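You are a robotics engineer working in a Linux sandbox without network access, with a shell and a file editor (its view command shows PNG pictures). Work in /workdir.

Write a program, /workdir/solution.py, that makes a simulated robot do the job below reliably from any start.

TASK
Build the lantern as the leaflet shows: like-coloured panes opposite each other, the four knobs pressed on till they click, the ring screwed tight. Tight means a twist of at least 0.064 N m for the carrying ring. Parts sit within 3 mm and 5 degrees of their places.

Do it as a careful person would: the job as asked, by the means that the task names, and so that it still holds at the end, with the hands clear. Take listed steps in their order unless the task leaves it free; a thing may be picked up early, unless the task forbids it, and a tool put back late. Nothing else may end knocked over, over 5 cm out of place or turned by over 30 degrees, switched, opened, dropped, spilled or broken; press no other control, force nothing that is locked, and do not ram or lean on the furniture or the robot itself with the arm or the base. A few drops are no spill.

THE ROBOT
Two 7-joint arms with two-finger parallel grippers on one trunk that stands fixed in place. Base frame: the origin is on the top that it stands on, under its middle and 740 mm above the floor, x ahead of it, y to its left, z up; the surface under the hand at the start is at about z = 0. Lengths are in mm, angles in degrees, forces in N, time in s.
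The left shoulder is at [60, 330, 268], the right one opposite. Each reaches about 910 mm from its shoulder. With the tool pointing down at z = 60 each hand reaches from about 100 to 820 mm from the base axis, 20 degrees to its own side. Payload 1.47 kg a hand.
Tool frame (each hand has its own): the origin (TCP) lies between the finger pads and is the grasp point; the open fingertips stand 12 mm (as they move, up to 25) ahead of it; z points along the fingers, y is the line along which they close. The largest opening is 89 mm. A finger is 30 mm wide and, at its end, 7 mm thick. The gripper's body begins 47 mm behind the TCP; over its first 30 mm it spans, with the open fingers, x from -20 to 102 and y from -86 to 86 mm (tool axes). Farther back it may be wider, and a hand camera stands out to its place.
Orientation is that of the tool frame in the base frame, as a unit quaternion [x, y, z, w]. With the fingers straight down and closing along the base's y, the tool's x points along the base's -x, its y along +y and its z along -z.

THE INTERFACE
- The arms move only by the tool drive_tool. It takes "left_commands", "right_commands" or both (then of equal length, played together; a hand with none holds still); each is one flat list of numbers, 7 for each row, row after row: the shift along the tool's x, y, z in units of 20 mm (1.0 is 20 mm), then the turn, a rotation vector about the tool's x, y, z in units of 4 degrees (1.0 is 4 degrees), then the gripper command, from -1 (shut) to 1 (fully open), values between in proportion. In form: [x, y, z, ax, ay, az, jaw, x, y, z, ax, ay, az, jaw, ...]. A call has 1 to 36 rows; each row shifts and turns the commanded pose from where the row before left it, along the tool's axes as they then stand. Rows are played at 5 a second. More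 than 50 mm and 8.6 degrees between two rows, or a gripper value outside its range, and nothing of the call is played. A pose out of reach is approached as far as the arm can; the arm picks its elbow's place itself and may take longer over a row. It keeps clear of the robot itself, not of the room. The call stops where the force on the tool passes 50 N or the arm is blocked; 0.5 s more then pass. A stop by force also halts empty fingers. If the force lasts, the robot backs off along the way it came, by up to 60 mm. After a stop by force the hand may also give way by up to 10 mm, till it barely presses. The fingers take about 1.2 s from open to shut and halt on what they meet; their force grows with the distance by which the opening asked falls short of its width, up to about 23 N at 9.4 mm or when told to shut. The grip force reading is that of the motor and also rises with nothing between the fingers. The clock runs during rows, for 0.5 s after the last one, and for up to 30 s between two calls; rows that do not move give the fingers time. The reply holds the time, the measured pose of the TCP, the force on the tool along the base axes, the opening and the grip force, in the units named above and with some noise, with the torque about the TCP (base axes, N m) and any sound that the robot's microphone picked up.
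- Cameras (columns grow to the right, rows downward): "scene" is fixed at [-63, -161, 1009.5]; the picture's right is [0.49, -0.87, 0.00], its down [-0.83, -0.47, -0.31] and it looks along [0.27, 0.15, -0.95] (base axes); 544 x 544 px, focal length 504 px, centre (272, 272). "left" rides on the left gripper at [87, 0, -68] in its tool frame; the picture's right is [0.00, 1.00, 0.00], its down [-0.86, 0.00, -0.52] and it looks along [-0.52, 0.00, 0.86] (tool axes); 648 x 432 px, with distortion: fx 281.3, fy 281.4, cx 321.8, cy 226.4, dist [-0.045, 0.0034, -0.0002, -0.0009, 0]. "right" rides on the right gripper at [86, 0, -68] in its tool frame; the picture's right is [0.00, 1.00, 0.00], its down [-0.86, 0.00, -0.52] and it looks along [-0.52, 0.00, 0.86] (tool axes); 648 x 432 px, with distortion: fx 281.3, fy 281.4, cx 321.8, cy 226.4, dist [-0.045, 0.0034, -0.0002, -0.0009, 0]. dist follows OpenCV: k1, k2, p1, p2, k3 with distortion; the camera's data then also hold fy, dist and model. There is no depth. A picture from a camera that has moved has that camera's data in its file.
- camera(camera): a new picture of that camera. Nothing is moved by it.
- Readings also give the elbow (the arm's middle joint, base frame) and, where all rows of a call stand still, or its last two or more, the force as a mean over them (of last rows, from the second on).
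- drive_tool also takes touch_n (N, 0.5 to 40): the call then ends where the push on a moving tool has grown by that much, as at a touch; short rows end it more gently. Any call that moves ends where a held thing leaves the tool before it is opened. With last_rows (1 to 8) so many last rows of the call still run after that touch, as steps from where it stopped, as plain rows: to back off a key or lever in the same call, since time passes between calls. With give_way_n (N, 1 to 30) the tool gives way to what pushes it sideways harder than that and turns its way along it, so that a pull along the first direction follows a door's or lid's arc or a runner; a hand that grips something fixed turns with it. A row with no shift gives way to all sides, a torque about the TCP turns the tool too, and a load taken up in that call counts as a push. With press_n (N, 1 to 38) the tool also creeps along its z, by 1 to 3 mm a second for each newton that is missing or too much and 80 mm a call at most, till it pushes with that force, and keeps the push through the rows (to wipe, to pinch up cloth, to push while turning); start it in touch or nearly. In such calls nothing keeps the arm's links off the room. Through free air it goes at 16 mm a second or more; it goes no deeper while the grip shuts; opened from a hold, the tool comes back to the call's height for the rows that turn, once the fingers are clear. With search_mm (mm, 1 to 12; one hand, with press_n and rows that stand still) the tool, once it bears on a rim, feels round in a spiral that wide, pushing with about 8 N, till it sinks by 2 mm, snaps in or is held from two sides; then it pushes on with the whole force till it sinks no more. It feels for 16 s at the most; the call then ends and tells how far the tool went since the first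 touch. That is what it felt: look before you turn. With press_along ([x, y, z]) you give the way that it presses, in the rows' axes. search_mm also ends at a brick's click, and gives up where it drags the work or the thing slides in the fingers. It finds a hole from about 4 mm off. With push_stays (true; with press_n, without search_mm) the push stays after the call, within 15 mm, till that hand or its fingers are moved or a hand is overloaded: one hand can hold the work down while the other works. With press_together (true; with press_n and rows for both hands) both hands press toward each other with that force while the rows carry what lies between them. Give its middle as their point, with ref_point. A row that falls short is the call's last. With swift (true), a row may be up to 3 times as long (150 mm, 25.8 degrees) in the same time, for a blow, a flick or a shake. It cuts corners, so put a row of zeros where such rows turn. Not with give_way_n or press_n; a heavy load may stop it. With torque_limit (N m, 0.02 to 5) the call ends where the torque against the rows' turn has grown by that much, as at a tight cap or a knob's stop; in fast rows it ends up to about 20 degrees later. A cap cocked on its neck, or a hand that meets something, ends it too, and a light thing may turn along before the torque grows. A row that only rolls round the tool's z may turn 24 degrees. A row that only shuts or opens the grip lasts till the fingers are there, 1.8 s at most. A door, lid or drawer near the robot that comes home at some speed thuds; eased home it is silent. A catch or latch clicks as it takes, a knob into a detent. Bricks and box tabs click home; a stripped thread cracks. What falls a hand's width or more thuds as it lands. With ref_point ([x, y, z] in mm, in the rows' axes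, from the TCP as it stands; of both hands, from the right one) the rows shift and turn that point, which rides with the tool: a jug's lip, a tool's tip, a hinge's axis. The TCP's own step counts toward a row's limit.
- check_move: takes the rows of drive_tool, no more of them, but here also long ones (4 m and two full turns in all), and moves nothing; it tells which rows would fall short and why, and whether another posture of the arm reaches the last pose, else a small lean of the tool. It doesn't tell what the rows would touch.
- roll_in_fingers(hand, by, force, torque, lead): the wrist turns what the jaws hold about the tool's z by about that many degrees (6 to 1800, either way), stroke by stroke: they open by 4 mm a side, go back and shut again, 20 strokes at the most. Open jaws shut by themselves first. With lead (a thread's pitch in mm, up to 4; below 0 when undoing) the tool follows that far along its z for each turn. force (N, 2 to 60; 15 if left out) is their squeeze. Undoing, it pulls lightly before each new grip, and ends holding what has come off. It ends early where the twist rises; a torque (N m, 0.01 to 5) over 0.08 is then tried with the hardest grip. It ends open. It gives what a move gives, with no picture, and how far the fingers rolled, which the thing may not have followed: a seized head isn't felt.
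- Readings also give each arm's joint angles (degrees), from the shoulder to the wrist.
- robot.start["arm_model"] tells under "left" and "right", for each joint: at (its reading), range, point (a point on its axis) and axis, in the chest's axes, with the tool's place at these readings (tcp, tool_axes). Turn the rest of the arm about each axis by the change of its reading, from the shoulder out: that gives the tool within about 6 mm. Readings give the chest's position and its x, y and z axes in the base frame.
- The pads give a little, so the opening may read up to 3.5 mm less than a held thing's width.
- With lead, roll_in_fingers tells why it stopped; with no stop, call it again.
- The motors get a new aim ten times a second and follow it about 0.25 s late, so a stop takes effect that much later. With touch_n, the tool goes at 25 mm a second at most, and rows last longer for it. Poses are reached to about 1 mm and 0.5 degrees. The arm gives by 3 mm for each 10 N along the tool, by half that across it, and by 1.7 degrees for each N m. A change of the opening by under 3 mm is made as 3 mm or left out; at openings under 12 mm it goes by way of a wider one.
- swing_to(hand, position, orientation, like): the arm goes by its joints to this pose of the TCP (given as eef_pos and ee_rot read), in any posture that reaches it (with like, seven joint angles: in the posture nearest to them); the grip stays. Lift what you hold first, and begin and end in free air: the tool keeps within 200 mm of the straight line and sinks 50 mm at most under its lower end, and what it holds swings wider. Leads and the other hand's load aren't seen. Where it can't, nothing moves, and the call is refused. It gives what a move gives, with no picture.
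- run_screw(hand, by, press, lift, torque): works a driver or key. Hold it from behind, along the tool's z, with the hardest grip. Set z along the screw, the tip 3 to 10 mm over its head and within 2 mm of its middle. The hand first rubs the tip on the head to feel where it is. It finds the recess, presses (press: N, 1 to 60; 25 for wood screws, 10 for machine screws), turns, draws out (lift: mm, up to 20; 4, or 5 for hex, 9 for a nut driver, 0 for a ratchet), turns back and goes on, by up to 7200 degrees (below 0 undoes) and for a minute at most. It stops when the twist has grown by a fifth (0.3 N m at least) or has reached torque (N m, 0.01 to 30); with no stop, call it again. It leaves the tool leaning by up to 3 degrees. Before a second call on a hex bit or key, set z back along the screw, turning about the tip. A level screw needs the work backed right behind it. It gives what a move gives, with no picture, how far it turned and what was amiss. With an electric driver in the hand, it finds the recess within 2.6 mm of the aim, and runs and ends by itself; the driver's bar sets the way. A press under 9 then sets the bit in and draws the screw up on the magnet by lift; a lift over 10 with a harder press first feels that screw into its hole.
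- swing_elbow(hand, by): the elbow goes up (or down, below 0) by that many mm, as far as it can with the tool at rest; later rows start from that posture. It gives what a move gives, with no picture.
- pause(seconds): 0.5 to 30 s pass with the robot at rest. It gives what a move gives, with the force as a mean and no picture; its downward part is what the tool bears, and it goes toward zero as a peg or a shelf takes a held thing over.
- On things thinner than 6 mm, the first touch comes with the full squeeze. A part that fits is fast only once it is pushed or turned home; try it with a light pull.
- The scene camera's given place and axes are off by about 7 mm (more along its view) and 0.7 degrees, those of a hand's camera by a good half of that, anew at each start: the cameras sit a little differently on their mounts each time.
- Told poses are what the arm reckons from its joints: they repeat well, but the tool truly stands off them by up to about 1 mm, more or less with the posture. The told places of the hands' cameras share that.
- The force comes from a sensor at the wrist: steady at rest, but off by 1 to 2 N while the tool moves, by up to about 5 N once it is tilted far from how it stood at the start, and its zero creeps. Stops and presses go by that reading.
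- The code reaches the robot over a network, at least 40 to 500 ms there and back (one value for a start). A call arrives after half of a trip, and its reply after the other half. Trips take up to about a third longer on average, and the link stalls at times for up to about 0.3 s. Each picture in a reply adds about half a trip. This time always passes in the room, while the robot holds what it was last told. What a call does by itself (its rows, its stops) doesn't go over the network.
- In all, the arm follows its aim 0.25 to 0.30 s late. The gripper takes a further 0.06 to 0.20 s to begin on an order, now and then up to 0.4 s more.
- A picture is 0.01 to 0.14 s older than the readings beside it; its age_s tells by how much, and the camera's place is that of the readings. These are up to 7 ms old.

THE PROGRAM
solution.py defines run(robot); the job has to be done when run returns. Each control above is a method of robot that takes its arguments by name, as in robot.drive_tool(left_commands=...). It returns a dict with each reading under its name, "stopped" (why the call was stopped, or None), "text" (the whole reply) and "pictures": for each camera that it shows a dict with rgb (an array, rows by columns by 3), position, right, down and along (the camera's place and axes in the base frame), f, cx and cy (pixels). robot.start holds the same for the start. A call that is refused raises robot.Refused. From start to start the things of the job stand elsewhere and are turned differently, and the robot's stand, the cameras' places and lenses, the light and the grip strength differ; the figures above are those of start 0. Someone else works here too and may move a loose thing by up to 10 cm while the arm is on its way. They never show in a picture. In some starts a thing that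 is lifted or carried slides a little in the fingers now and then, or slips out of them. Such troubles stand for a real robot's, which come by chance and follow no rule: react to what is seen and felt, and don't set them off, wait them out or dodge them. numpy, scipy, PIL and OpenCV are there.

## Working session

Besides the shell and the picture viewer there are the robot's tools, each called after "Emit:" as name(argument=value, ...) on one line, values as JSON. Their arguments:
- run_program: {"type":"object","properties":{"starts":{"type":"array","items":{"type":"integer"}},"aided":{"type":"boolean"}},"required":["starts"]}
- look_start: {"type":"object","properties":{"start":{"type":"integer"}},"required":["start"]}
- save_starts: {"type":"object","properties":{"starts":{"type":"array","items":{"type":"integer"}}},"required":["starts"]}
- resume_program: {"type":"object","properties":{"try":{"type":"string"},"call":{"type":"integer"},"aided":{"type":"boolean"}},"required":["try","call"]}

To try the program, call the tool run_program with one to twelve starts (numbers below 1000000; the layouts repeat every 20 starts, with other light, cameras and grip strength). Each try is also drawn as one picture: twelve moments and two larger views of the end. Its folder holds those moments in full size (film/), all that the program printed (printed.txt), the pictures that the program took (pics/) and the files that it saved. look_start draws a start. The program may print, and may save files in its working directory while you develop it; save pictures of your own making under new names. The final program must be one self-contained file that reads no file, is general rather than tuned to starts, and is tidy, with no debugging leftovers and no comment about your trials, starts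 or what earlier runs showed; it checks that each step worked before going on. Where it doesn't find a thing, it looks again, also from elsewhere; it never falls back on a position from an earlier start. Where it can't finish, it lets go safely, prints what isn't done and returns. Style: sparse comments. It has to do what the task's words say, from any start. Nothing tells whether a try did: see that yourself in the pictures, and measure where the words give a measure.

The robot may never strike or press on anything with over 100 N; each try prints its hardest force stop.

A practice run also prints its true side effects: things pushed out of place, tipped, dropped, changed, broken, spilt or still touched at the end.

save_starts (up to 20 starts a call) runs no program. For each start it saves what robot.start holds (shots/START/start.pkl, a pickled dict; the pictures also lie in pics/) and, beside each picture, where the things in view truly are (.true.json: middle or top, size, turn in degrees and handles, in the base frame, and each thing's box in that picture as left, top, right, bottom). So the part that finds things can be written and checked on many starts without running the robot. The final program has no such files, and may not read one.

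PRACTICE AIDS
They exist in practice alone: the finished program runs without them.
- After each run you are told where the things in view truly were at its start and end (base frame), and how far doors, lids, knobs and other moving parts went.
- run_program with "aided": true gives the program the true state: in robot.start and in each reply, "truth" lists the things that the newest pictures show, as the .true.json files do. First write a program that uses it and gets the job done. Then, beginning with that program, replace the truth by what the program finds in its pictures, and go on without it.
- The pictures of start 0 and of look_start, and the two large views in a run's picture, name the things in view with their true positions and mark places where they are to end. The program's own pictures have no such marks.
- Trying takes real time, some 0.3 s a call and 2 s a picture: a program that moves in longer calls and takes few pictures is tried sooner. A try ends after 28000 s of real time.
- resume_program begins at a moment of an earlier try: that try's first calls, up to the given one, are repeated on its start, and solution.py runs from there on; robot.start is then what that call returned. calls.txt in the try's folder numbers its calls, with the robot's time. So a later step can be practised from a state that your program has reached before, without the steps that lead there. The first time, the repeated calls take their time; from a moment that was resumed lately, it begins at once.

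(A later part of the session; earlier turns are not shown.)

```bash
cd /workdir && ls -la . src dev && wc -l src/* && cat src/p1.py src/p2.py
```

```text
.:
total 84
drwxr-xr-x  9 agent agent  4096 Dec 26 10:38 .
drwxr-xr-x 22 root  root   4096 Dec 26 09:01 ..
drwxr-xr-x  2 agent agent  4096 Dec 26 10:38 __pycache__
drwxr-xr-x  2 agent agent  4096 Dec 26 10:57 dev
drwxr-xr-x  2 agent agent  4096 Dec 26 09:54 pics
drwxr-xr-x 32 agent agent  4096 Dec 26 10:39 runs
drwxr-xr-x 22 agent agent  4096 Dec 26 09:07 shots
-rw-r--r--  1 agent agent 42673 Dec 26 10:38 solution.py
drwxr-xr-x  2 agent agent  4096 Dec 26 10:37 src
drwxr-xr-x  3 agent agent  4096 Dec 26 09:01 start0

dev:
total 284
drwxr-xr-x 2 agent agent  4096 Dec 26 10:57 .
drwxr-xr-x 9 agent agent  4096 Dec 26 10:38 ..
-rw-r--r-- 1 agent agent  2646 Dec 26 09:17 ba.py
-rw-r--r-- 1 agent agent  1913 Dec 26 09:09 base0.py
-rw-r--r-- 1 agent agent   389 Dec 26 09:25 c0.pkl
-rw-r--r-- 1 agent agent   306 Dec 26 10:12 c12.py
-rw-r--r-- 1 agent agent  1381 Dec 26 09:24 cal5.pkl
-rw-r--r-- 1 agent agent  1189 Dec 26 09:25 cal5b.pkl
-rw-r--r-- 1 agent agent   954 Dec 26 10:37 dbg.py
-rw-r--r-- 1 agent agent  1034 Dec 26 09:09 e1.py
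-rw-r--r-- 1 agent agent  2137 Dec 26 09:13 e2.py
-rw-r--r-- 1 agent agent  2042 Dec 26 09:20 e3.py
-rw-r--r-- 1 agent agent  2634 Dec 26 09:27 e4.py
-rw-r--r-- 1 agent agent  1478 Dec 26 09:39 e5.py
-rw-r--r-- 1 agent agent  2948 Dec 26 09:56 e6.py
-rw-r--r-- 1 agent agent  2535 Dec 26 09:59 e7.py
-rw-r--r-- 1 agent agent  1543 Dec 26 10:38 e8.py
-rw-r--r-- 1 agent agent 17737 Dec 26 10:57 found.pkl
-rw-r--r-- 1 agent agent  2204 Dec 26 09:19 kin0.py
-rw-r--r-- 1 agent agent   170 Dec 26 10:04 lg.sh
-rw-r--r-- 1 agent agent  2225 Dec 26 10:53 lib.py
-rwxr-xr-x 1 agent agent   182 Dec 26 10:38 mk.sh
-rw-r--r-- 1 agent agent   698 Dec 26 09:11 mont.py
-rw-r--r-- 1 agent agent 54540 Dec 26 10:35 surv.pkl
-rw-r--r-- 1 agent agent   987 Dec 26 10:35 surv.py
-rw-r--r-- 1 agent agent  1215 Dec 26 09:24 t1.py
-rw-r--r-- 1 agent agent  1061 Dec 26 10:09 t10.py
-rw-r--r-- 1 agent agent   897 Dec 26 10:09 t11.py
-rw-r--r-- 1 agent agent   568 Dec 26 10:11 t12.py
-rw-r--r-- 1 agent agent  1196 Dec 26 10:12 t13.py
-rw-r--r-- 1 agent agent  1277 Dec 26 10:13 t14.py
-rw-r--r-- 1 agent agent   905 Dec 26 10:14 t15.py
-rw-r--r-- 1 agent agent  1818 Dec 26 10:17 t16.py
-rw-r--r-- 1 agent agent   584 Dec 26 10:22 t17.py
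-rw-r--r-- 1 agent agent   484 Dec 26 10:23 t18.py
-rw-r--r-- 1 agent agent   306 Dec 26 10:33 t19.py
-rw-r--r-- 1 agent agent   384 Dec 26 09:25 t2.py
-rw-r--r-- 1 agent agent   767 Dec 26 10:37 t20.py
-rw-r--r-- 1 agent agent  1180 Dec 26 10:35 t21.py
-rw-r--r-- 1 agent agent  1199 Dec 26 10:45 t22.py
-rw-r--r-- 1 agent agent  1772 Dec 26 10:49 t23.py
-rw-r--r-- 1 agent agent   534 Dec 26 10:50 t24.py
-rw-r--r-- 1 agent agent   879 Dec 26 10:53 t25.py
-rw-r--r-- 1 agent agent  2348 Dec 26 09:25 t3.py
-rw-r--r-- 1 agent agent   723 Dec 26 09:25 t4.py
-rw-r--r-- 1 agent agent   567 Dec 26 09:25 t5.py
-rw-r--r-- 1 agent agent   198 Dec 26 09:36 t6.py
-rw-r--r-- 1 agent agent   300 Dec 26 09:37 t7.py
-rw-r--r-- 1 agent agent   424 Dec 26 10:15 t8.py
-rw-r--r-- 1 agent agent  1121 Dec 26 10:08 t9.py
-rw-r--r-- 1 agent agent  6341 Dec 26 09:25 vis0.py
-rw-r--r-- 1 agent agent  2804 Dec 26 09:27 wrap0.py
-rw-r--r-- 1 agent agent   616 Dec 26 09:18 zoom.py

src:
total 68
drwxr-xr-x 2 agent agent  4096 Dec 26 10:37 .
drwxr-xr-x 9 agent agent  4096 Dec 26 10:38 ..
-rw-r--r-- 1 agent agent  5674 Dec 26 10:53 p1.py
-rw-r--r-- 1 agent agent  7229 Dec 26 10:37 p2.py
-rw-r--r-- 1 agent agent 12957 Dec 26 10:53 p3.py
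-rw-r--r-- 1 agent agent  8199 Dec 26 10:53 p4.py
-rw-r--r-- 1 agent agent 12585 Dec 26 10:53 p5.py
  174 src/p1.py
  142 src/p2.py
  264 src/p3.py
  165 src/p4.py
  251 src/p5.py
  996 total
"""Builds the jali lantern: plinth, burner, posts, panes, roof, knobs and carrying ring.

Lengths are in mm and angles in degrees. A pose is a 4 x 4 matrix; a part's own frame has its
origin in the middle of its underside and z along its axis.
"""
from collections import namedtuple
from functools import lru_cache
from itertools import islice, product

import cv2
import numpy as np
from scipy.optimize import minimize
from scipy.spatial.transform import Rotation

UP = np.array([0.0, 0.0, 1.0])
CORNERS = list(product((1, -1), (-1, 1)))


class Failed(Exception):
    """A step did not work."""


# ---------------------------------------------------------------- geometry

def shift(x=0.0, y=0.0, z=0.0):
    pose = np.eye(4)
    pose[:3, 3] = x, y, z
    return pose


def turn(x=0.0, y=0.0, z=0.0):
    pose = np.eye(4)
    pose[:3, :3] = cv2.Rodrigues(np.radians(np.array([x, y, z], float)))[0]
    return pose


def flat(x, y, z, yaw):
    return shift(x, y, z) @ turn(z=yaw)


def nudged(pose, step):
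    return pose @ shift(*step[:3]) @ turn(*step[3:6])


def moved(pose, points):
    return np.asarray(points, float) @ pose[:3, :3].T + pose[:3, 3]


def inverse(pose):
    return np.linalg.inv(pose)


def length(vector):
    return np.linalg.norm(vector, axis=-1)


def heading(vector):
    return np.degrees(np.arctan2(vector[1], vector[0]))


def tilt(pose):
    return np.degrees(np.arccos(np.clip(pose[2, 2], -1, 1)))


def apart(a, b):
    return length(a[:3, 3] - b[:3, 3])


def rotation_between(a, b):
    return np.degrees(Rotation.from_matrix(a[:3, :3].T @ b[:3, :3]).as_rotvec())


def between(a, b, share):
    pose = a @ turn(*(rotation_between(a, b) * share))
    pose[:3, 3] += (b[:3, 3] - a[:3, 3]) * share
    return pose


def raised(pose, height):
    return shift(z=height) @ pose


def along(a, b, step):
    return [between(a, b, share) for share in np.linspace(0, 1, int(apart(a, b) // step) + 2)]


def grid(*axes):
    return np.stack(np.meshgrid(*axes, indexing='ij'), -1).reshape(-1, len(axes))


def span(low, high, step):
    return np.linspace(low, high, int(np.ceil(abs(high - low) / step)) + 1)


def circle(radius, z, count=16):
    angle = np.arange(count) * 2 * np.pi / count
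    return np.c_[radius * np.cos(angle), radius * np.sin(angle), np.full(count, z)]


class Box:
    """A box in a frame, its upright edges rounded; a cylinder when fully rounded."""

    def __init__(self, pose, x, y, z, rounding=0.0):
        limits = np.array([x, y, z], float)
        self.pose = pose @ shift(*limits.mean(1))
        self.half = np.abs(limits[:, 1] - limits[:, 0]) / 2
        self.rounding = rounding

    def distance(self, points):
        out = np.abs((points - self.pose[:3, 3]) @ self.pose[:3, :3]) - self.half
        x, y, z = out[..., 0] + self.rounding, out[..., 1] + self.rounding, out[..., 2]
        side = np.hypot(x.clip(0), y.clip(0)) + np.maximum(x, y).clip(None, 0) - self.rounding
        return np.hypot(side.clip(0), z.clip(0)) + np.maximum(side, z).clip(None, 0)

    def hides(self, origin, rays, margin, reach=np.inf):
        start = (origin - self.pose[:3, 3]) @ self.pose[:3, :3]
        rate = 1 / (rays @ self.pose[:3, :3] + 1e-9)
        middle, half = -start * rate, (self.half + margin) * np.abs(rate)
        return (middle + half).min(-1).clip(None, reach) > (middle - half).max(-1).clip(0)


def block(pose, half, low, high):
    return Box(pose, (-half, half), (-half, half), (low, high))


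def cylinder(pose, radius, low, high):
    return Box(pose, (-radius, radius), (-radius, radius), (low, high), radius)


# ---------------------------------------------------------------- the gripper

DOWN = turn(y=180)
CAMERA = shift(86.5, 0, -68) @ turn(y=-31.18) @ turn(z=90)


def fingertip(opening):
    """How far the fingertips stand ahead of the TCP."""
    return np.sqrt(55 ** 2 - (opening / 2 - 8.93) ** 2) - 30


def gripper_boxes(tool, opening):
    """The fingertips and fingers first, then the linkage, body, camera and wrist."""
    end, half, boxes = fingertip(opening), opening / 2, []
    for x, width, z in ((15.5, 7, (end - 10, end)), (16, 14, (end - 40, end - 10)), (12, 30, (end - 62, end - 34))):
        boxes += [Box(tool, (-x, x), (side * half, side * (half + width)), z) for side in (1, -1)]
    reach = 54 + 0.36 * opening
    return boxes + [Box(tool, (-9, 9), (-reach, reach), (-72, -38)), Box(tool, (-24, 32), (-53, 53), (-160, -47)),
                    Box(tool, (-57, -24), (-30, 30), (-120, -83)), Box(tool, (32, 105), (-20, 20), (-100, -53)),
                    cylinder(tool, 40, -215, -110)]


@lru_cache(None)
def gripper_cloud(opening):
    """Points on the gripper's skin in the tool frame, and the room that each should keep."""
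    points, room = [], []
    for index, box in enumerate(gripper_boxes(np.eye(4), opening)):
        step, margin = ((3.5, 0), (6, 1), (10, 3), (14, 7))[min(index // 2, 3)]
        cloud = moved(box.pose, grid(*[span(-half, half, step) for half in box.half]))
        cloud = cloud[np.abs(box.distance(cloud)) < step / 4]
        points.append(cloud)
        room.append(np.full(len(cloud), margin))
    return np.vstack(points), np.concatenate(room)


def clearance(points, room, boxes, most=40.0):
    """By how much the points stay clear of the boxes beyond the room they should keep."""
    low, high = (points - np.c_[room]).min(0), (points + np.c_[room]).max(0)
    for box in boxes:
        extent = np.abs(box.pose[:3, :3]) @ box.half + most
        if (box.pose[:3, 3] + extent > low).all() and (box.pose[:3, 3] - extent < high).all():
            most = min(most, (box.distance(points) - room).min())
    return most


# ---------------------------------------------------------------- the arms

class Arm:
    """The kinematics of one arm, for many postures at once."""

    def __init__(self, model, chest):
        self.home, self.limits = np.array(model['at']), np.array(model['range'])
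        self.points = np.array(model['point']) + chest
        self.axes = np.array(model['axis']) / length(model['axis'])[:, None]
        self.tool = shift(*(model['tcp'] + chest))
        self.tool[:3, :3] = Rotation.from_matrix(np.array(model['tool_axes']).T).as_matrix()

    def forward(self, joints):
        """The tool's poses, and a point on each joint's axis with that axis."""
        joints = np.atleast_2d(joints)
        poses, points, axes = np.tile(np.eye(4), (len(joints), 1, 1)), [], []
        for point, axis, angles in zip(self.points, self.axes, np.radians(joints - self.home).T):
            points.append(poses[:, :3, :3] @ point + poses[:, :3, 3])
            axes.append(poses[:, :3, :3] @ axis)
            cross, angles = np.cross(np.eye(3), axis), angles[:, None, None]
            poses[:, :3, :3] = poses[:, :3, :3] @ (np.eye(3) + np.sin(angles) * cross + (1 - np.cos(angles)) * cross @ cross)
            poses[:, :3, 3] = points[-1] - poses[:, :3, :3] @ point
        return poses @ self.tool, np.stack(points, 1), np.stack(axes, 1)

    def strain(self, joints):
        """How awkward a posture is, and the slope of that."""
        low = np.maximum(0, self.limits[:, 0] + 25 - joints)
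        high = np.maximum(0, joints - self.limits[:, 1] + 25)
        weights = np.array([0, 0.3, 1, 0, 0.1, 0, 0])
        return (weights * joints ** 2 + 8 * low ** 2 + 8 * high ** 2).sum(-1) / 1e3, weights * joints + 8 * (high - low)

    def solve(self, pose, seeds, rounds=40):
        joints = np.array(np.atleast_2d(seeds), float)
        for left in range(rounds, 0, -1):
            poses, points, axes = self.forward(joints)
            twist = Rotation.from_matrix(pose[:3, :3] @ poses[:, :3, :3].transpose(0, 2, 1)).as_rotvec()
            error = np.c_[pose[:3, 3] - poses[:, :3, 3], 200 * twist]
            slopes = np.concatenate([np.cross(axes, poses[:, None, :3, 3] - points), 200 * axes], 2)
            undo = slopes @ np.linalg.inv(slopes.transpose(0, 2, 1) @ slopes + 50 * np.eye(6))
            change = np.degrees(undo @ error[..., None])
            if left > 6:
                ease = -0.25 * self.strain(joints)[1][..., None]
                change += np.clip(ease - undo @ slopes.transpose(0, 2, 1) @ ease, -60, 60)
            change = change[..., 0] * np.minimum(1, 20 / np.abs(change).max(1).clip(1e-9))
            joints = np.clip(joints + change, self.limits[:, 0] + 3, self.limits[:, 1] - 3)
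        return joints[length(error) < 1]

    def postures(self, pose):
        """The distinct postures that reach a pose, the easiest first."""
        swivel = heading(pose[:3, 3] - 215 * pose[:3, 2] - self.points[0]) * self.axes[0, 2]
        wrists = ((0, 50), (0, -30), (90, 60), (-90, 60), (150, 60), (-150, 60))
        joints = self.solve(pose, [(swivel, 0, 0, 120, *wrist, roll) for wrist in wrists for roll in (-120, 0, 120)])
        found = []
        for posture in joints[np.argsort(self.strain(joints)[0])]:
            if all(np.abs(posture - other).max() > 25 for other in found):
                found.append(posture)
        return found

    def spine(self, joints):
        """Points along the upper arm and along the forearm and wrist."""
        points = self.forward(joints)[1][0]
        share = np.linspace(0, 1, 9)[:, None]
        return points[1] + share * (points[3] - points[1]), np.vstack([points[3] + share * (points[5] - points[3]), points[6]])


class Hand:
    """One hand: its readings, the pose it was last told and what it holds."""

    def __init__(self, robot, name):
        self.robot, self.name = robot, name
        self.side = 1 if name == 'left' else -1
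        self.arm = Arm(robot.start['arm_model'][name], np.array(robot.start['chest position']))
        self.base = self.arm.points[0]
        self.lens = Lens()
        self.part = self.held = None
        self.read(robot.start)
        self.aim = self.pose
        self.jaw = float(np.clip((self.opening - 43.9) / 44.9, -1, 1))

    def read(self, reply):
        self.pose = shift(*reply[self.name + '_eef_pos'])
        self.pose[:3, :3] = Rotation.from_quat(reply[self.name + '_ee_rot']).as_matrix()
        self.joints = np.array(reply[self.name + '_joint angles'])
        self.opening = reply[self.name + '_opening']
        self.force = np.array(reply[self.name + '_wrist_force'])
        self.torque = np.array(reply[self.name + '_ft_torque'])
        self.stopped, self.text = reply.get('stopped'), reply.get('text', '')
        self.reply = reply  #D

    def rows(self, start, end, step, twist):
        change = rotation_between(start, end)
        count = int(np.ceil(max(1, apart(start, end) / step, length(change) / twist)))
        move = (end[:3, 3] - start[:3, 3]) / count / 20
        return [[*(move @ between(start, end, i / count)[:3, :3]), *(change / count / 4), self.jaw] for i in range(count)]

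    def still(self, count):
        return [[0] * 6 + [self.jaw]] * count

    def drive(self, rows, **options):
        for first in range(0, len(rows), 36):
            commands = {self.name + '_commands': [float(value) for row in rows[first:first + 36] for value in row]}
            self.read(self.robot.drive_tool(**commands, **options))
            note(self, options)  #D
            if self.stopped:
                self.aim = self.pose
                break

    def go(self, pose, step=30, twist=8, wait=0, **options):
        rows = self.rows(self.aim, pose, step, twist) + self.still(wait)
        self.aim = pose
        self.drive(rows, **options)

    def can_go(self, *poses):
        rows = [row for a, b in zip((self.aim,) + poses, poses) for row in self.rows(a, b, 120, 30)]
        reply = self.robot.check_move(**{self.name + '_commands': [float(value) for row in rows for value in row]})
        log('   check', reply['text']) if 'fall short' in reply['text'] else None  #D
        return self.name + ' hand would fall short' not in reply

    def grip(self, width):
        self.jaw = float(np.clip((width - 43.9) / 44.9, -1, 1)) if width else -1.0
        self.drive(self.still(1))

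    def swing(self, pose, joints):
        try:
            self.read(self.robot.swing_to(hand=self.name, position=pose[:3, 3].tolist(), like=joints.tolist(),
                                          orientation=Rotation.from_matrix(pose[:3, :3]).as_quat().tolist()))
        except self.robot.Refused as error:
            log('   refused', joints.round(), error)  #D
            return False
        self.aim = self.pose if self.stopped else pose
        note(self, {'swing': joints.round().tolist()})  #D
        return not self.stopped

    def look(self, tag=''):
        """A picture; the hand must be at rest and touch nothing."""
        reply = self.robot.camera(camera=self.name)
        view = View(reply['pictures'][self.name], self.lens, self.pose[:3, 3], self.opening)
        self.aim = view.tool
        keep(self, reply, view, tag)  #D
        return view
```

```bash
cd /workdir && cat src/p3.py src/p4.py
```

```text
# ---------------------------------------------------------------- pictures

class Lens:
    """Corrections to the told place of a hand's camera."""

    def __init__(self):
        self.fix = np.zeros(6)
        self.offsets = []
        self.felt = np.array([-0.38, -0.25, 4.1])


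def ramp(value, low, high):
    return np.clip((value - low) / (high - low), 0, 1)


class View:
    """One picture of a hand's camera."""

    def __init__(self, picture, lens, tcp, opening):
        self.rgb = picture['rgb']  #D
        self.image = cv2.GaussianBlur(picture['rgb'].astype(np.float32), (0, 0), 0.6)
        self.focal = np.array([picture['f'], picture.get('fy', picture['f'])], float)
        self.centre = np.array([picture['cx'], picture['cy']], float)
        self.dist = np.array(picture.get('dist', np.zeros(5)), float)
        told = shift(*picture['position'])
        axes = np.array([picture['right'], picture['down'], picture['along']]).T
        told[:3, :3] = Rotation.from_matrix(axes).as_matrix()
        self.told = told @ inverse(CAMERA)
        self.lens, self.opening = lens, opening
        lens.offsets.append(self.told[:3, 3] - tcp)
        self.classify()
        self.place()

    def place(self, fix=None):
        fix = self.lens.fix if fix is None else fix
        self.tool = shift(*-np.median(self.lens.offsets, 0)) @ self.told
        pose = nudged(self.tool @ shift(*CAMERA[:3, 3]), fix)
        self.origin, self.axes = pose[:3, 3], pose[:3, :3] @ CAMERA[:3, :3]
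        return self

    def classify(self):
        """Maps of the materials, with the felt's colour as the white balance."""
        levels = np.log(self.image + 4)
        tone = np.dstack([levels[..., 0] - levels[..., 1], levels[..., 2] - levels[..., 1], levels[..., 1]])
        green = (tone[..., 0] < -0.22) & (tone[..., 1] > -0.45) & (tone[..., 2] > 3.2)
        if green.mean() > 0.08:
            self.lens.felt = np.median(tone[green], 0)
        red, blue, light = np.moveaxis(tone - self.lens.felt, 2, 0)
        ground = green | (np.abs(red - 0.58) < 0.05) & (np.abs(blue - 0.05) < 0.05)
        if ground.mean() > 0.03:
            light = light - np.median(light[ground])
        felt, copper = ramp(red, 0.3, 0.16), ramp(red, 0.75, 0.9)
        grey = ramp(blue, 0.1, 0.2) * ramp(self.image[..., 1], 225, 190)
        gold = 0.6 * np.clip((0.63 - red - blue) / 0.21, -1, 1.3) + 0.4 * np.clip(light / 0.8, -0.3, 2)
        gold = np.maximum(gold, ramp(self.image[..., 1], 190, 225)) * (1 - felt) * (1 - copper) * (1 - grey)
        maps = {'felt': 2 * felt - 1, 'dark': 2 * ramp(light, -0.35, -0.75) - 1, 'red': red,
                'white': 2 * ramp(np.abs(red - 0.38) + np.abs(blue - 0.26), 0.2, 0.1) * ramp(light, 0.1, 0.4) - 1,
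                'gold': gold * ramp(light, -0.9, -0.3), 'copper': (2 * copper - 1) * ramp(light, -1.6, -1.0)}
        maps['brass'] = 2 * ramp(maps['gold'], 0.2, 0.7) - 1
        self.maps = {name: values.astype(np.float32) for name, values in maps.items()}

    def project(self, points):
        seen = (points - self.origin) @ self.axes
        plane = seen[..., :2] / seen[..., 2:].clip(1)
        x, y = plane[..., :1], plane[..., 1:]
        r = (x * x + y * y).clip(0, 4)
        k1, k2, p1, p2, k3 = self.dist
        skew = np.concatenate([2 * p1 * x * y + p2 * (r + 2 * x * x), p1 * (r + 2 * y * y) + 2 * p2 * x * y], -1)
        return (plane * (1 + r * (k1 + r * (k2 + r * k3))) + skew) * self.focal + self.centre

    def rays(self, pixels):
        plane = ((np.asarray(pixels, float) - self.centre) / self.focal).reshape(-1, 1, 2)
        plane = cv2.undistortPoints(plane, np.eye(3), self.dist).reshape(-1, 2)
        return np.c_[plane, np.ones(len(plane))] @ self.axes.T

    def on_level(self, pixels, z):
        rays = self.rays(pixels)
        return self.origin + rays * (z - self.origin[2]) / rays[:, 2:].clip(None, -1e-3)

    def inside(self, pixels, margin=4):
        return ((pixels > margin) & (pixels < np.array(self.image.shape[1::-1]) - margin - 1)).all(-1)

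    def sample(self, image, pixels):
        pixels = np.atleast_3d(pixels if pixels.ndim == 3 else pixels[None]).clip(-9, 9999).astype(np.float32)
        return cv2.remap(image, pixels, None, cv2.INTER_LINEAR)

    def shows(self, points, boxes):
        """Which of the points lie in the picture and behind neither the fingers nor a box."""
        shown = self.inside(self.project(points), 8) & ((points - self.origin) @ self.axes[:, 2] > 30)
        for box in list(boxes) + self.fingers():
            shown &= ~box.hides(self.origin, points - self.origin, 0, 0.97)
        return shown

    def fingers(self):
        return gripper_boxes(self.tool, self.opening)[:6]

    def hidden(self, boxes, margin):
        """Which pixels show one of the boxes."""
        rows, columns = self.image.shape[:2]
        rays = self.rays(grid(np.arange(0.5, rows, 2), np.arange(0.5, columns, 2))[:, ::-1])
        rays /= length(rays)[:, None]
        mask = np.zeros(len(rays), np.uint8)
        for box in boxes:
            towards = box.pose[:3, 3] - self.origin
            near = (rays @ towards) ** 2 > towards @ towards - length(box.half + margin) ** 2
            mask[near] |= box.hides(self.origin, rays[near], margin)
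        return cv2.resize(mask.reshape(-1, (columns + 1) // 2), (columns, rows), interpolation=cv2.INTER_NEAREST) > 0


# ---------------------------------------------------------------- fitting edges

def line(a, b, step=1.5, gap=0.0):
    """Points on an edge: each row holds a place and the edge's direction."""
    a, b = np.array(a, float), np.array(b, float)
    way = (b - a) / length(b - a)
    places = a + span(gap, length(b - a) - gap, step)[:, None] * way
    return np.c_[places, np.tile(way, (len(places), 1))]


def rectangle(x, y, z, step, gap=1.5):
    corners = [(x[0], y[0], z), (x[1], y[0], z), (x[1], y[1], z), (x[0], y[1], z)]
    return np.vstack([line(a, b, step, gap) for a, b in zip(corners, corners[1:] + corners[:1])])


def rim(radius, z, count, x=0.0, y=0.0):
    around = circle(1, 0, count)
    return np.c_[around * radius + (x, y, z), np.cross(UP, around)]


def placed(pose, edges):
    return np.c_[moved(pose, edges[:, :3]), edges[:, 3:] @ pose[:3, :3].T]


def finger_edges(opening):
    end, edges = fingertip(opening), []
    for side in (1, -1):
        inner, outer = side * (opening / 2 + 0.12), side * (opening / 2 + 6.97)
        edges += [line((15.07, inner + 2.9 * side, end - 1.73), (15.07, outer - side, end - 1.73), 0.6),
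                  line((16, outer, end - 4), (16, outer, end - 11)),
                  line((11, inner, end - 1.41), (-10, inner, end - 1.41), 2.4),
                  line((-14.71, inner, end - 6), (-14.71, inner, end - 30), 2.7)]
    return np.vstack(edges)


def normals(view, edges):
    pixels = view.project(edges[:, :3])
    way = view.project(edges[:, :3] + 0.2 * edges[:, 3:]) - pixels
    return pixels, way[:, ::-1] * (1, -1) / (length(way)[:, None] + 1e-9)


def find_edges(view, edges, reach):
    """The strongest step within reach of each edge point: its pixel, normal and weight."""
    pixels, across = normals(view, edges)
    steps = np.arange(-reach - 1, reach + 1.01, 0.5)
    profile = view.sample(view.image, pixels[:, None] + steps[None, :, None] * across[:, None])
    slope, steps = length(profile[:, 2:] - profile[:, :-2]), steps[1:-1]
    best = np.argmax((slope * np.exp(-0.5 * (steps / reach) ** 2))[:, 1:-1], 1) + 1
    a, b, c = (slope[np.arange(len(best)), best + k] for k in (-1, 0, 1))
    offset = steps[best] + 0.5 * np.clip(0.5 * (a - c) / np.minimum(a - 2 * b + c, -1e-3), -1, 1)
    good = view.inside(pixels, reach + 2) & (b > 5) & (b >= a) & (b >= c)
    return pixels + offset[:, None] * across, across, good * np.minimum(1, b / 15)


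def fit_edges(views, model, guess, spread, reaches=(5, 3, 2, 2)):
    """Fits model(parameters, view) to the pictures; also gives the share of its edges that is matched."""
    values, prior = np.array(guess, float), 1 / np.array(spread, float) ** 2
    for reach in reaches:
        found = [find_edges(view, model(values, view), reach) for view in views]
        trust = np.concatenate([weight for _, _, weight in found])

        def errors(trial):
            places = [view.project(model(trial, view)[:, :3]) for view in views]
            return np.concatenate([((at - seen) * across).sum(1) for at, (seen, across, _) in zip(places, found)])

        error = errors(values)
        slopes = np.array([errors(values + step) - error for step in np.eye(len(values)) * 0.01]) / 0.01
        change = np.zeros(len(values))
        for _ in range(6):
            weighted = slopes * trust / (1 + ((error + change @ slopes) * 4 / reach) ** 2)
            change = -np.linalg.solve(weighted @ slopes.T + np.diag(prior), weighted @ error + (values - guess) * prior)
        values = values + change
    return values, np.mean((np.abs(errors(values)) < 0.8) & (trust > 0.3))


def fit_pose(views, edges, pose, spread, reaches=(5, 3, 2, 2)):
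    step, matched = fit_edges(views, lambda step, view: placed(nudged(pose, step), edges), np.zeros(6), spread, reaches)
    return nudged(pose, step), matched


def best_offset(views, edges, offsets):
    """The offset that lays the edges on the strongest steps of the pictures."""
    score = 0
    for view in views:
        across = normals(view, edges)[1]
        pixels = view.project(edges[None, :, :3] + offsets[:, None])
        slope = length(view.sample(view.image, pixels + across) - view.sample(view.image, pixels - across))
        score = score + (np.minimum(slope, 40) * view.inside(pixels)).sum(1)
    return offsets[np.argmax(score)]


def seek_pose(view, edges, pose, spread, boxes=()):
    """Fits the edges that the picture can show, after a search over twice the spread of the place."""
    edges = edges[view.shows(moved(pose, edges[:, :3]), boxes)]
    if len(edges) < 20:
        return pose, 0.0
    offsets = grid(*[span(-2 * size, 2 * size, 0.6) if size >= 1 else [0] for size in spread[:3]])
    pose = shift(*best_offset([view], placed(pose, edges), offsets @ pose[:3, :3].T)) @ pose
    return fit_pose([view], edges, pose, spread, (4, 3, 2, 2))


PLINTH_HEIGHT = 38
PLINTH_EDGES = np.vstack([rectangle((-56.05, 56.05), (-56.05, 56.05), PLINTH_HEIGHT, 4)] + [
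    rectangle((43 * i - 5.25, 43 * i + 5.25), (43 * j - 5.25, 43 * j + 5.25), PLINTH_HEIGHT, 1.5) for i, j in CORNERS])
ROOF_EDGES = np.vstack([rectangle((-56, 56), (-56, 56), 3, 4)] + [rim(3.9, 3, 14, 43 * i, 43 * j) for i, j in CORNERS])
POST_TOP_EDGES = np.vstack([rectangle((3.5 * i, 6.1 * i), (3.5 * j, 6.1 * j), 110, 0.7, 0.6) for i, j in CORNERS])
# Posts and panes are seen from their +x side.
POST_EDGES = np.vstack([POST_TOP_EDGES, line((5, -3.5, 1.8), (5, 3.5, 1.8), 0.5)] + [edge for y in (1, -1) for edge in (
    line((7, 7 * y, 19), (7, 7 * y, 103), 4), line((5, 5 * y, 4), (5, 5 * y, 10), 2),
    line((7, 5.6 * y, 16), (7, 6.4 * y, 16), 0.4), line((7, 3 * y, 106), (7, 6.2 * y, 106), 0.5))])
PANE_TOP_EDGES = np.vstack([line((-37, y, 93), (37, y, 93), 5) for y in (1.5, -1.5)]
                           + [line((x, -0.6, 93), (x, 0.6, 93), 0.15) for x in (39, -39)])
PANE_EDGES = np.vstack([PANE_TOP_EDGES, line((39, -0.6, 0), (39, 0.6, 0), 0.15)]
                       + [line((39, y, 3), (39, y, 90), 6) for y in (1.5, -1.5)])


def calibrate_on_fingers(lens, views):
    """Finds where the camera sits on its mount from the fingers' outline."""
    offsets = grid(*[span(-12, 12, 1)] * 3)
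    score = 0
    for view in views:
        edges = placed(view.place(np.zeros(6)).tool, finger_edges(view.opening))
        across = normals(view, edges)[1] * 2
        pixels = view.project(edges[None, :, :3] - (offsets @ view.tool[:3, :3].T)[:, None])
        step = length(view.sample(view.image, pixels + across) - view.sample(view.image, pixels - across))
        score = score + np.minimum(step, 30).sum(1)

    def model(fix, view):
        return placed(view.place(fix).tool, finger_edges(view.opening))

    fits = []
    for _ in range(4):
        best = offsets[np.argmax(score)]
        score[length(offsets - best) < 4] = 0
        fits.append(fit_edges(views, model, [*best, 0, 0, 0], [5] * 3 + [0.5] * 3, (4, 3, 2, 2)))
    lens.fix, matched = max(fits, key=lambda fit: fit[1])
    for view in views:
        view.place()
    return matched


def calibrate_on_plinth(lens, views, plinth):
    """Refines the camera's place and the plinth's pose together."""
    def model(values, view):
        view.place(values[6:])
        fingers = placed(view.tool, finger_edges(view.opening))
        return np.vstack([placed(nudged(plinth, values), PLINTH_EDGES), fingers])

    values, matched = fit_edges(views, model, [0] * 6 + list(lens.fix), [5, 5, 3, 1, 1, 3] + [3] * 3 + [1] * 3)
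    lens.fix = values[6:]
    for view in views:
        view.place()
    return nudged(plinth, values), matched


# ---------------------------------------------------------------- loose parts and their outlines

def lathe(profile):
    return [np.vstack([circle(r0, z0), circle(r1, z1)]) for (z0, r0), (z1, r1) in zip(profile, profile[1:])]


def brick(x, y, low, high):
    return grid((-x, x), (-y, y), (low, high))


def hoop(radius, tube, height):
    ball = np.vstack([circle(tube, 0, 8), circle(tube, 0, 8)[:, [0, 2, 1]], circle(tube, 0, 8)[:, [2, 0, 1]]])
    knots = circle(radius, 0, 12)[:, [0, 2, 1]] + (0, 0, height)
    return [np.vstack([a + ball, b + ball]) for a, b in zip(knots, np.roll(knots, 1, 0))]


class Kind:
    """A sort of part.

    pieces: convex pieces of its outline; solids: (half x, half y, low, high, round) for keeping clear;
    lying: the tilt of its axis and the height of its middle where it lies flat.
    """

    def __init__(self, name, material, pieces, solids, lying, symmetric=False):
        self.name, self.material, self.solids, self.lying, self.symmetric = name, material, solids, lying, symmetric
        self.points = np.vstack(pieces)
        self.cuts = np.cumsum([0] + [len(piece) for piece in pieces])
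        self.half = np.ptp(self.points, axis=0) / 2
        self.middle = np.array([0, 0, self.half[2]])
        self.cloud = np.vstack([self.points] + [grid(span(-x, x, 14), span(-y, y, 14), span(low, high, 14))
                                                for x, y, low, high, rounded in solids if not rounded and x > 6])

    def pose(self, middle, direction, slope, roll=90):
        return flat(*middle, direction) @ turn(y=slope) @ turn(z=roll) @ shift(*-self.middle)


KNOB = Kind('knob', 'brass', lathe([(0, 7), (3, 7), (5.5, 5.6), (9, 8), (17, 8), (22, 4.2), (26, 0.8)]),
            [(8, 8, 0, 20, True), (5, 5, 20, 26, True)], (89, 8), True)
RING = Kind('ring', 'brass', lathe([(0, 9.5), (8, 9.3), (13, 7), (16, 4)]) + hoop(15, 3.1, 30),
            [(9.5, 9.5, 0, 16, True), (18, 3, 21, 39, False), (13, 3, 15, 48, False)], (99, 6.3))
BURNER = Kind('burner', 'copper', lathe([(0, 16), (4, 16), (8, 11), (13, 16), (27, 21)]) + lathe([(27, 2), (32, 2)]),
              [(16, 16, 0, 12, True), (21, 21, 12, 32, True)], (76, 18.5), True)
POST = Kind('post', 'brass', [brick(5, 5, 0, 16), brick(7, 7, 16, 110)] + lathe([(110, 3), (124, 1.5)]),
            [(5, 5, 0, 16, False), (7, 7, 16, 110, False), (3, 3, 110, 124, True)], (90, 7))
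PANE = Kind('pane', 'brass', [brick(39, 1.5, 0, 93)], [(39, 1.5, 0, 93, False)], (90, 1.5))
ROOF = Kind('roof', 'brass', [brick(56, 56, 0, 3)] + lathe([(3, 34), (18, 32), (38, 11), (54, 12), (65, 2.5)]),
            [(56, 56, 0, 3, False), (34, 34, 3, 26, True), (25, 25, 26, 37, True), (12, 12, 37, 54, True),
             (2.5, 2.5, 54, 65, True)], (0, 32.5))
PLINTH = Kind('plinth', 'brass', [brick(64, 64, 0, 24), brick(56, 56, 24, 38)] + lathe([(38, 21), (43, 21)]),
              [(64, 64, 0, 24, False), (56, 56, 24, 38, False), (21, 21, 38, 43, True)], (0, 21.5))
SMALL = (KNOB, RING, BURNER)


class Part:
    """state is one of racked, loose, held, fitted and lost."""

    def __init__(self, kind, pose, score=0.0, state='loose'):
        self.kind, self.pose, self.score, self.state = kind, pose, score, state
        self.leaning = False
        self.red = None

    @property
    def middle(self):
        return moved(self.pose, self.kind.middle)

    def boxes(self):
        return [Box(self.pose, (-x, x), (-y, y), (low, high), x * rounded) for x, y, low, high, rounded in self.kind.solids]


class Patch:
    """An enlarged cut of a material map, on which outlines are drawn and scored."""
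    ZOOM = 3

    def __init__(self, view, kind, middle, values, room=16):
        self.view, self.kind = view, kind
        scale = view.focal[0] / max(30, (middle - view.origin) @ view.axes[:, 2])
        self.area = (self.ZOOM * scale) ** -2
        size = int(min(200, (length(kind.half) + room) * scale))
        self.corner = np.round(view.project(middle)) - size
        warp = np.c_[np.eye(2) / self.ZOOM, self.corner]
        self.values = cv2.warpAffine(values, warp, (2 * size * self.ZOOM,) * 2,
                                     flags=cv2.INTER_LINEAR | cv2.WARP_INVERSE_MAP)

    def outline(self, pose):
        pixels = (self.view.project(moved(pose, self.kind.points)) - self.corner) * self.ZOOM
        pixels = (pixels.clip(-2000, 2000) * 16).astype(np.int32)
        mask = np.zeros(self.values.shape, np.uint8)
        for first, last in zip(self.kind.cuts, self.kind.cuts[1:]):
            cv2.fillConvexPoly(mask, cv2.convexHull(pixels[first:last]), 1, cv2.LINE_8, 4)
        return mask

    def score(self, pose):
        mask = self.outline(pose)
        return cv2.mean(self.values, mask)[0] * cv2.countNonZero(mask) * self.area

    def slide(self, pose):
        """The pose shifted, on its level, to where its outline fits best."""
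        mask = self.outline(pose)
        x, y, width, height = cv2.boundingRect(mask)
        if not width:
            return pose, 0.0
        match = cv2.matchTemplate(self.values[::2, ::2].copy(),
                                  mask[y:y + height:2, x:x + width:2].astype(np.float32), cv2.TM_CCORR)
        _, best, _, at = cv2.minMaxLoc(match)
        middle = moved(pose, self.kind.middle)
        pixel = self.view.project(middle) + (2 * np.array(at) - (x, y)) / self.ZOOM
        return shift(*(self.view.on_level(pixel, middle[2])[0] - middle)) @ pose, 4 * best * self.area

    def fill(self, pose):
        """How wholly the outline is filled with the material where it can be seen, up to 1."""
        mask = self.outline(pose)
        return cv2.mean(self.values, mask)[0] / max(0.35, cv2.mean(np.abs(self.values), mask)[0])

    def contrast(self, pose):
        """How much more of the material lies inside the outline than around it, from 0 to 2."""
        mask = self.outline(pose)
        width = 2 * int(3 / np.sqrt(self.area)) + 1
        around = cv2.dilate(mask, np.ones((width, width), np.uint8)) - mask
        return cv2.mean(self.values, mask)[0] - cv2.mean(self.values, around)[0]


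def fit_outline(patches, posed, count, stiffness=0.0):
    """The pose posed(step) whose outline fits best; a unit step should move it by about a millimetre."""
    def misfit(step):
        return np.sum(stiffness * step ** 2) - np.mean([patch.score(posed(step)) for patch in patches])

    best = np.zeros(count)
    for size in (2.0, 0.8):
        simplex = best + np.vstack([np.zeros(count), np.eye(count) * size])
        found = minimize(misfit, best, method='Nelder-Mead',
                         options={'initial_simplex': simplex, 'xatol': size / 10, 'fatol': 1, 'maxfev': 40 * count})
        best = found.x
    return Part(patches[0].kind, posed(best), -found.fun)


def refine(patches, pose, free):
    """Fits the outline: on its level only, or free in all directions."""
    kind = patches[0].kind
    middle = moved(pose, kind.middle)
    swing = np.degrees(1 / kind.half[2])
    level_axis = turn(z=heading(pose[:3, 2]))[:3, 1]

    def posed(step):
        x, y, yaw, z, lean, roll = np.r_[step, np.zeros(6 - len(step))]
        about = flat(x, y, z, yaw * swing) @ turn(*level_axis * lean * swing)
        return shift(*middle) @ about @ shift(*-middle) @ pose @ turn(z=6 * roll)

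    return fit_outline(patches, posed, (5 if kind.symmetric else 6) if free else 3)


def guesses(patch, place, level, leaning):
    """Poses of a part near a place, the best fitting first: lying or standing, or else leaning on something."""
    kind = patch.kind
    slope, height = kind.lying
    if not leaning:
        rests = [(slope, 0, height, 360), (0, 0, kind.half[2], 20 if kind.symmetric else 180)]
    elif kind.symmetric:
        rests = [(slope + lean, 0, height + 2, 360) for lean in (42, -22)]
    else:
        rests = [(slope + lean, roll, height + 7, 360) for lean, roll in ((20, -30), (20, 30), (10, -55), (10, 55), (-20, 0))]
    poses = [kind.pose((*place[:2], level + height), direction, slope, 90 + roll)
             for slope, roll, height, most in rests for direction in range(0, most, 20)]
    return sorted((Part(kind, *patch.slide(pose)) for pose in poses), key=lambda part: -part.score)
```

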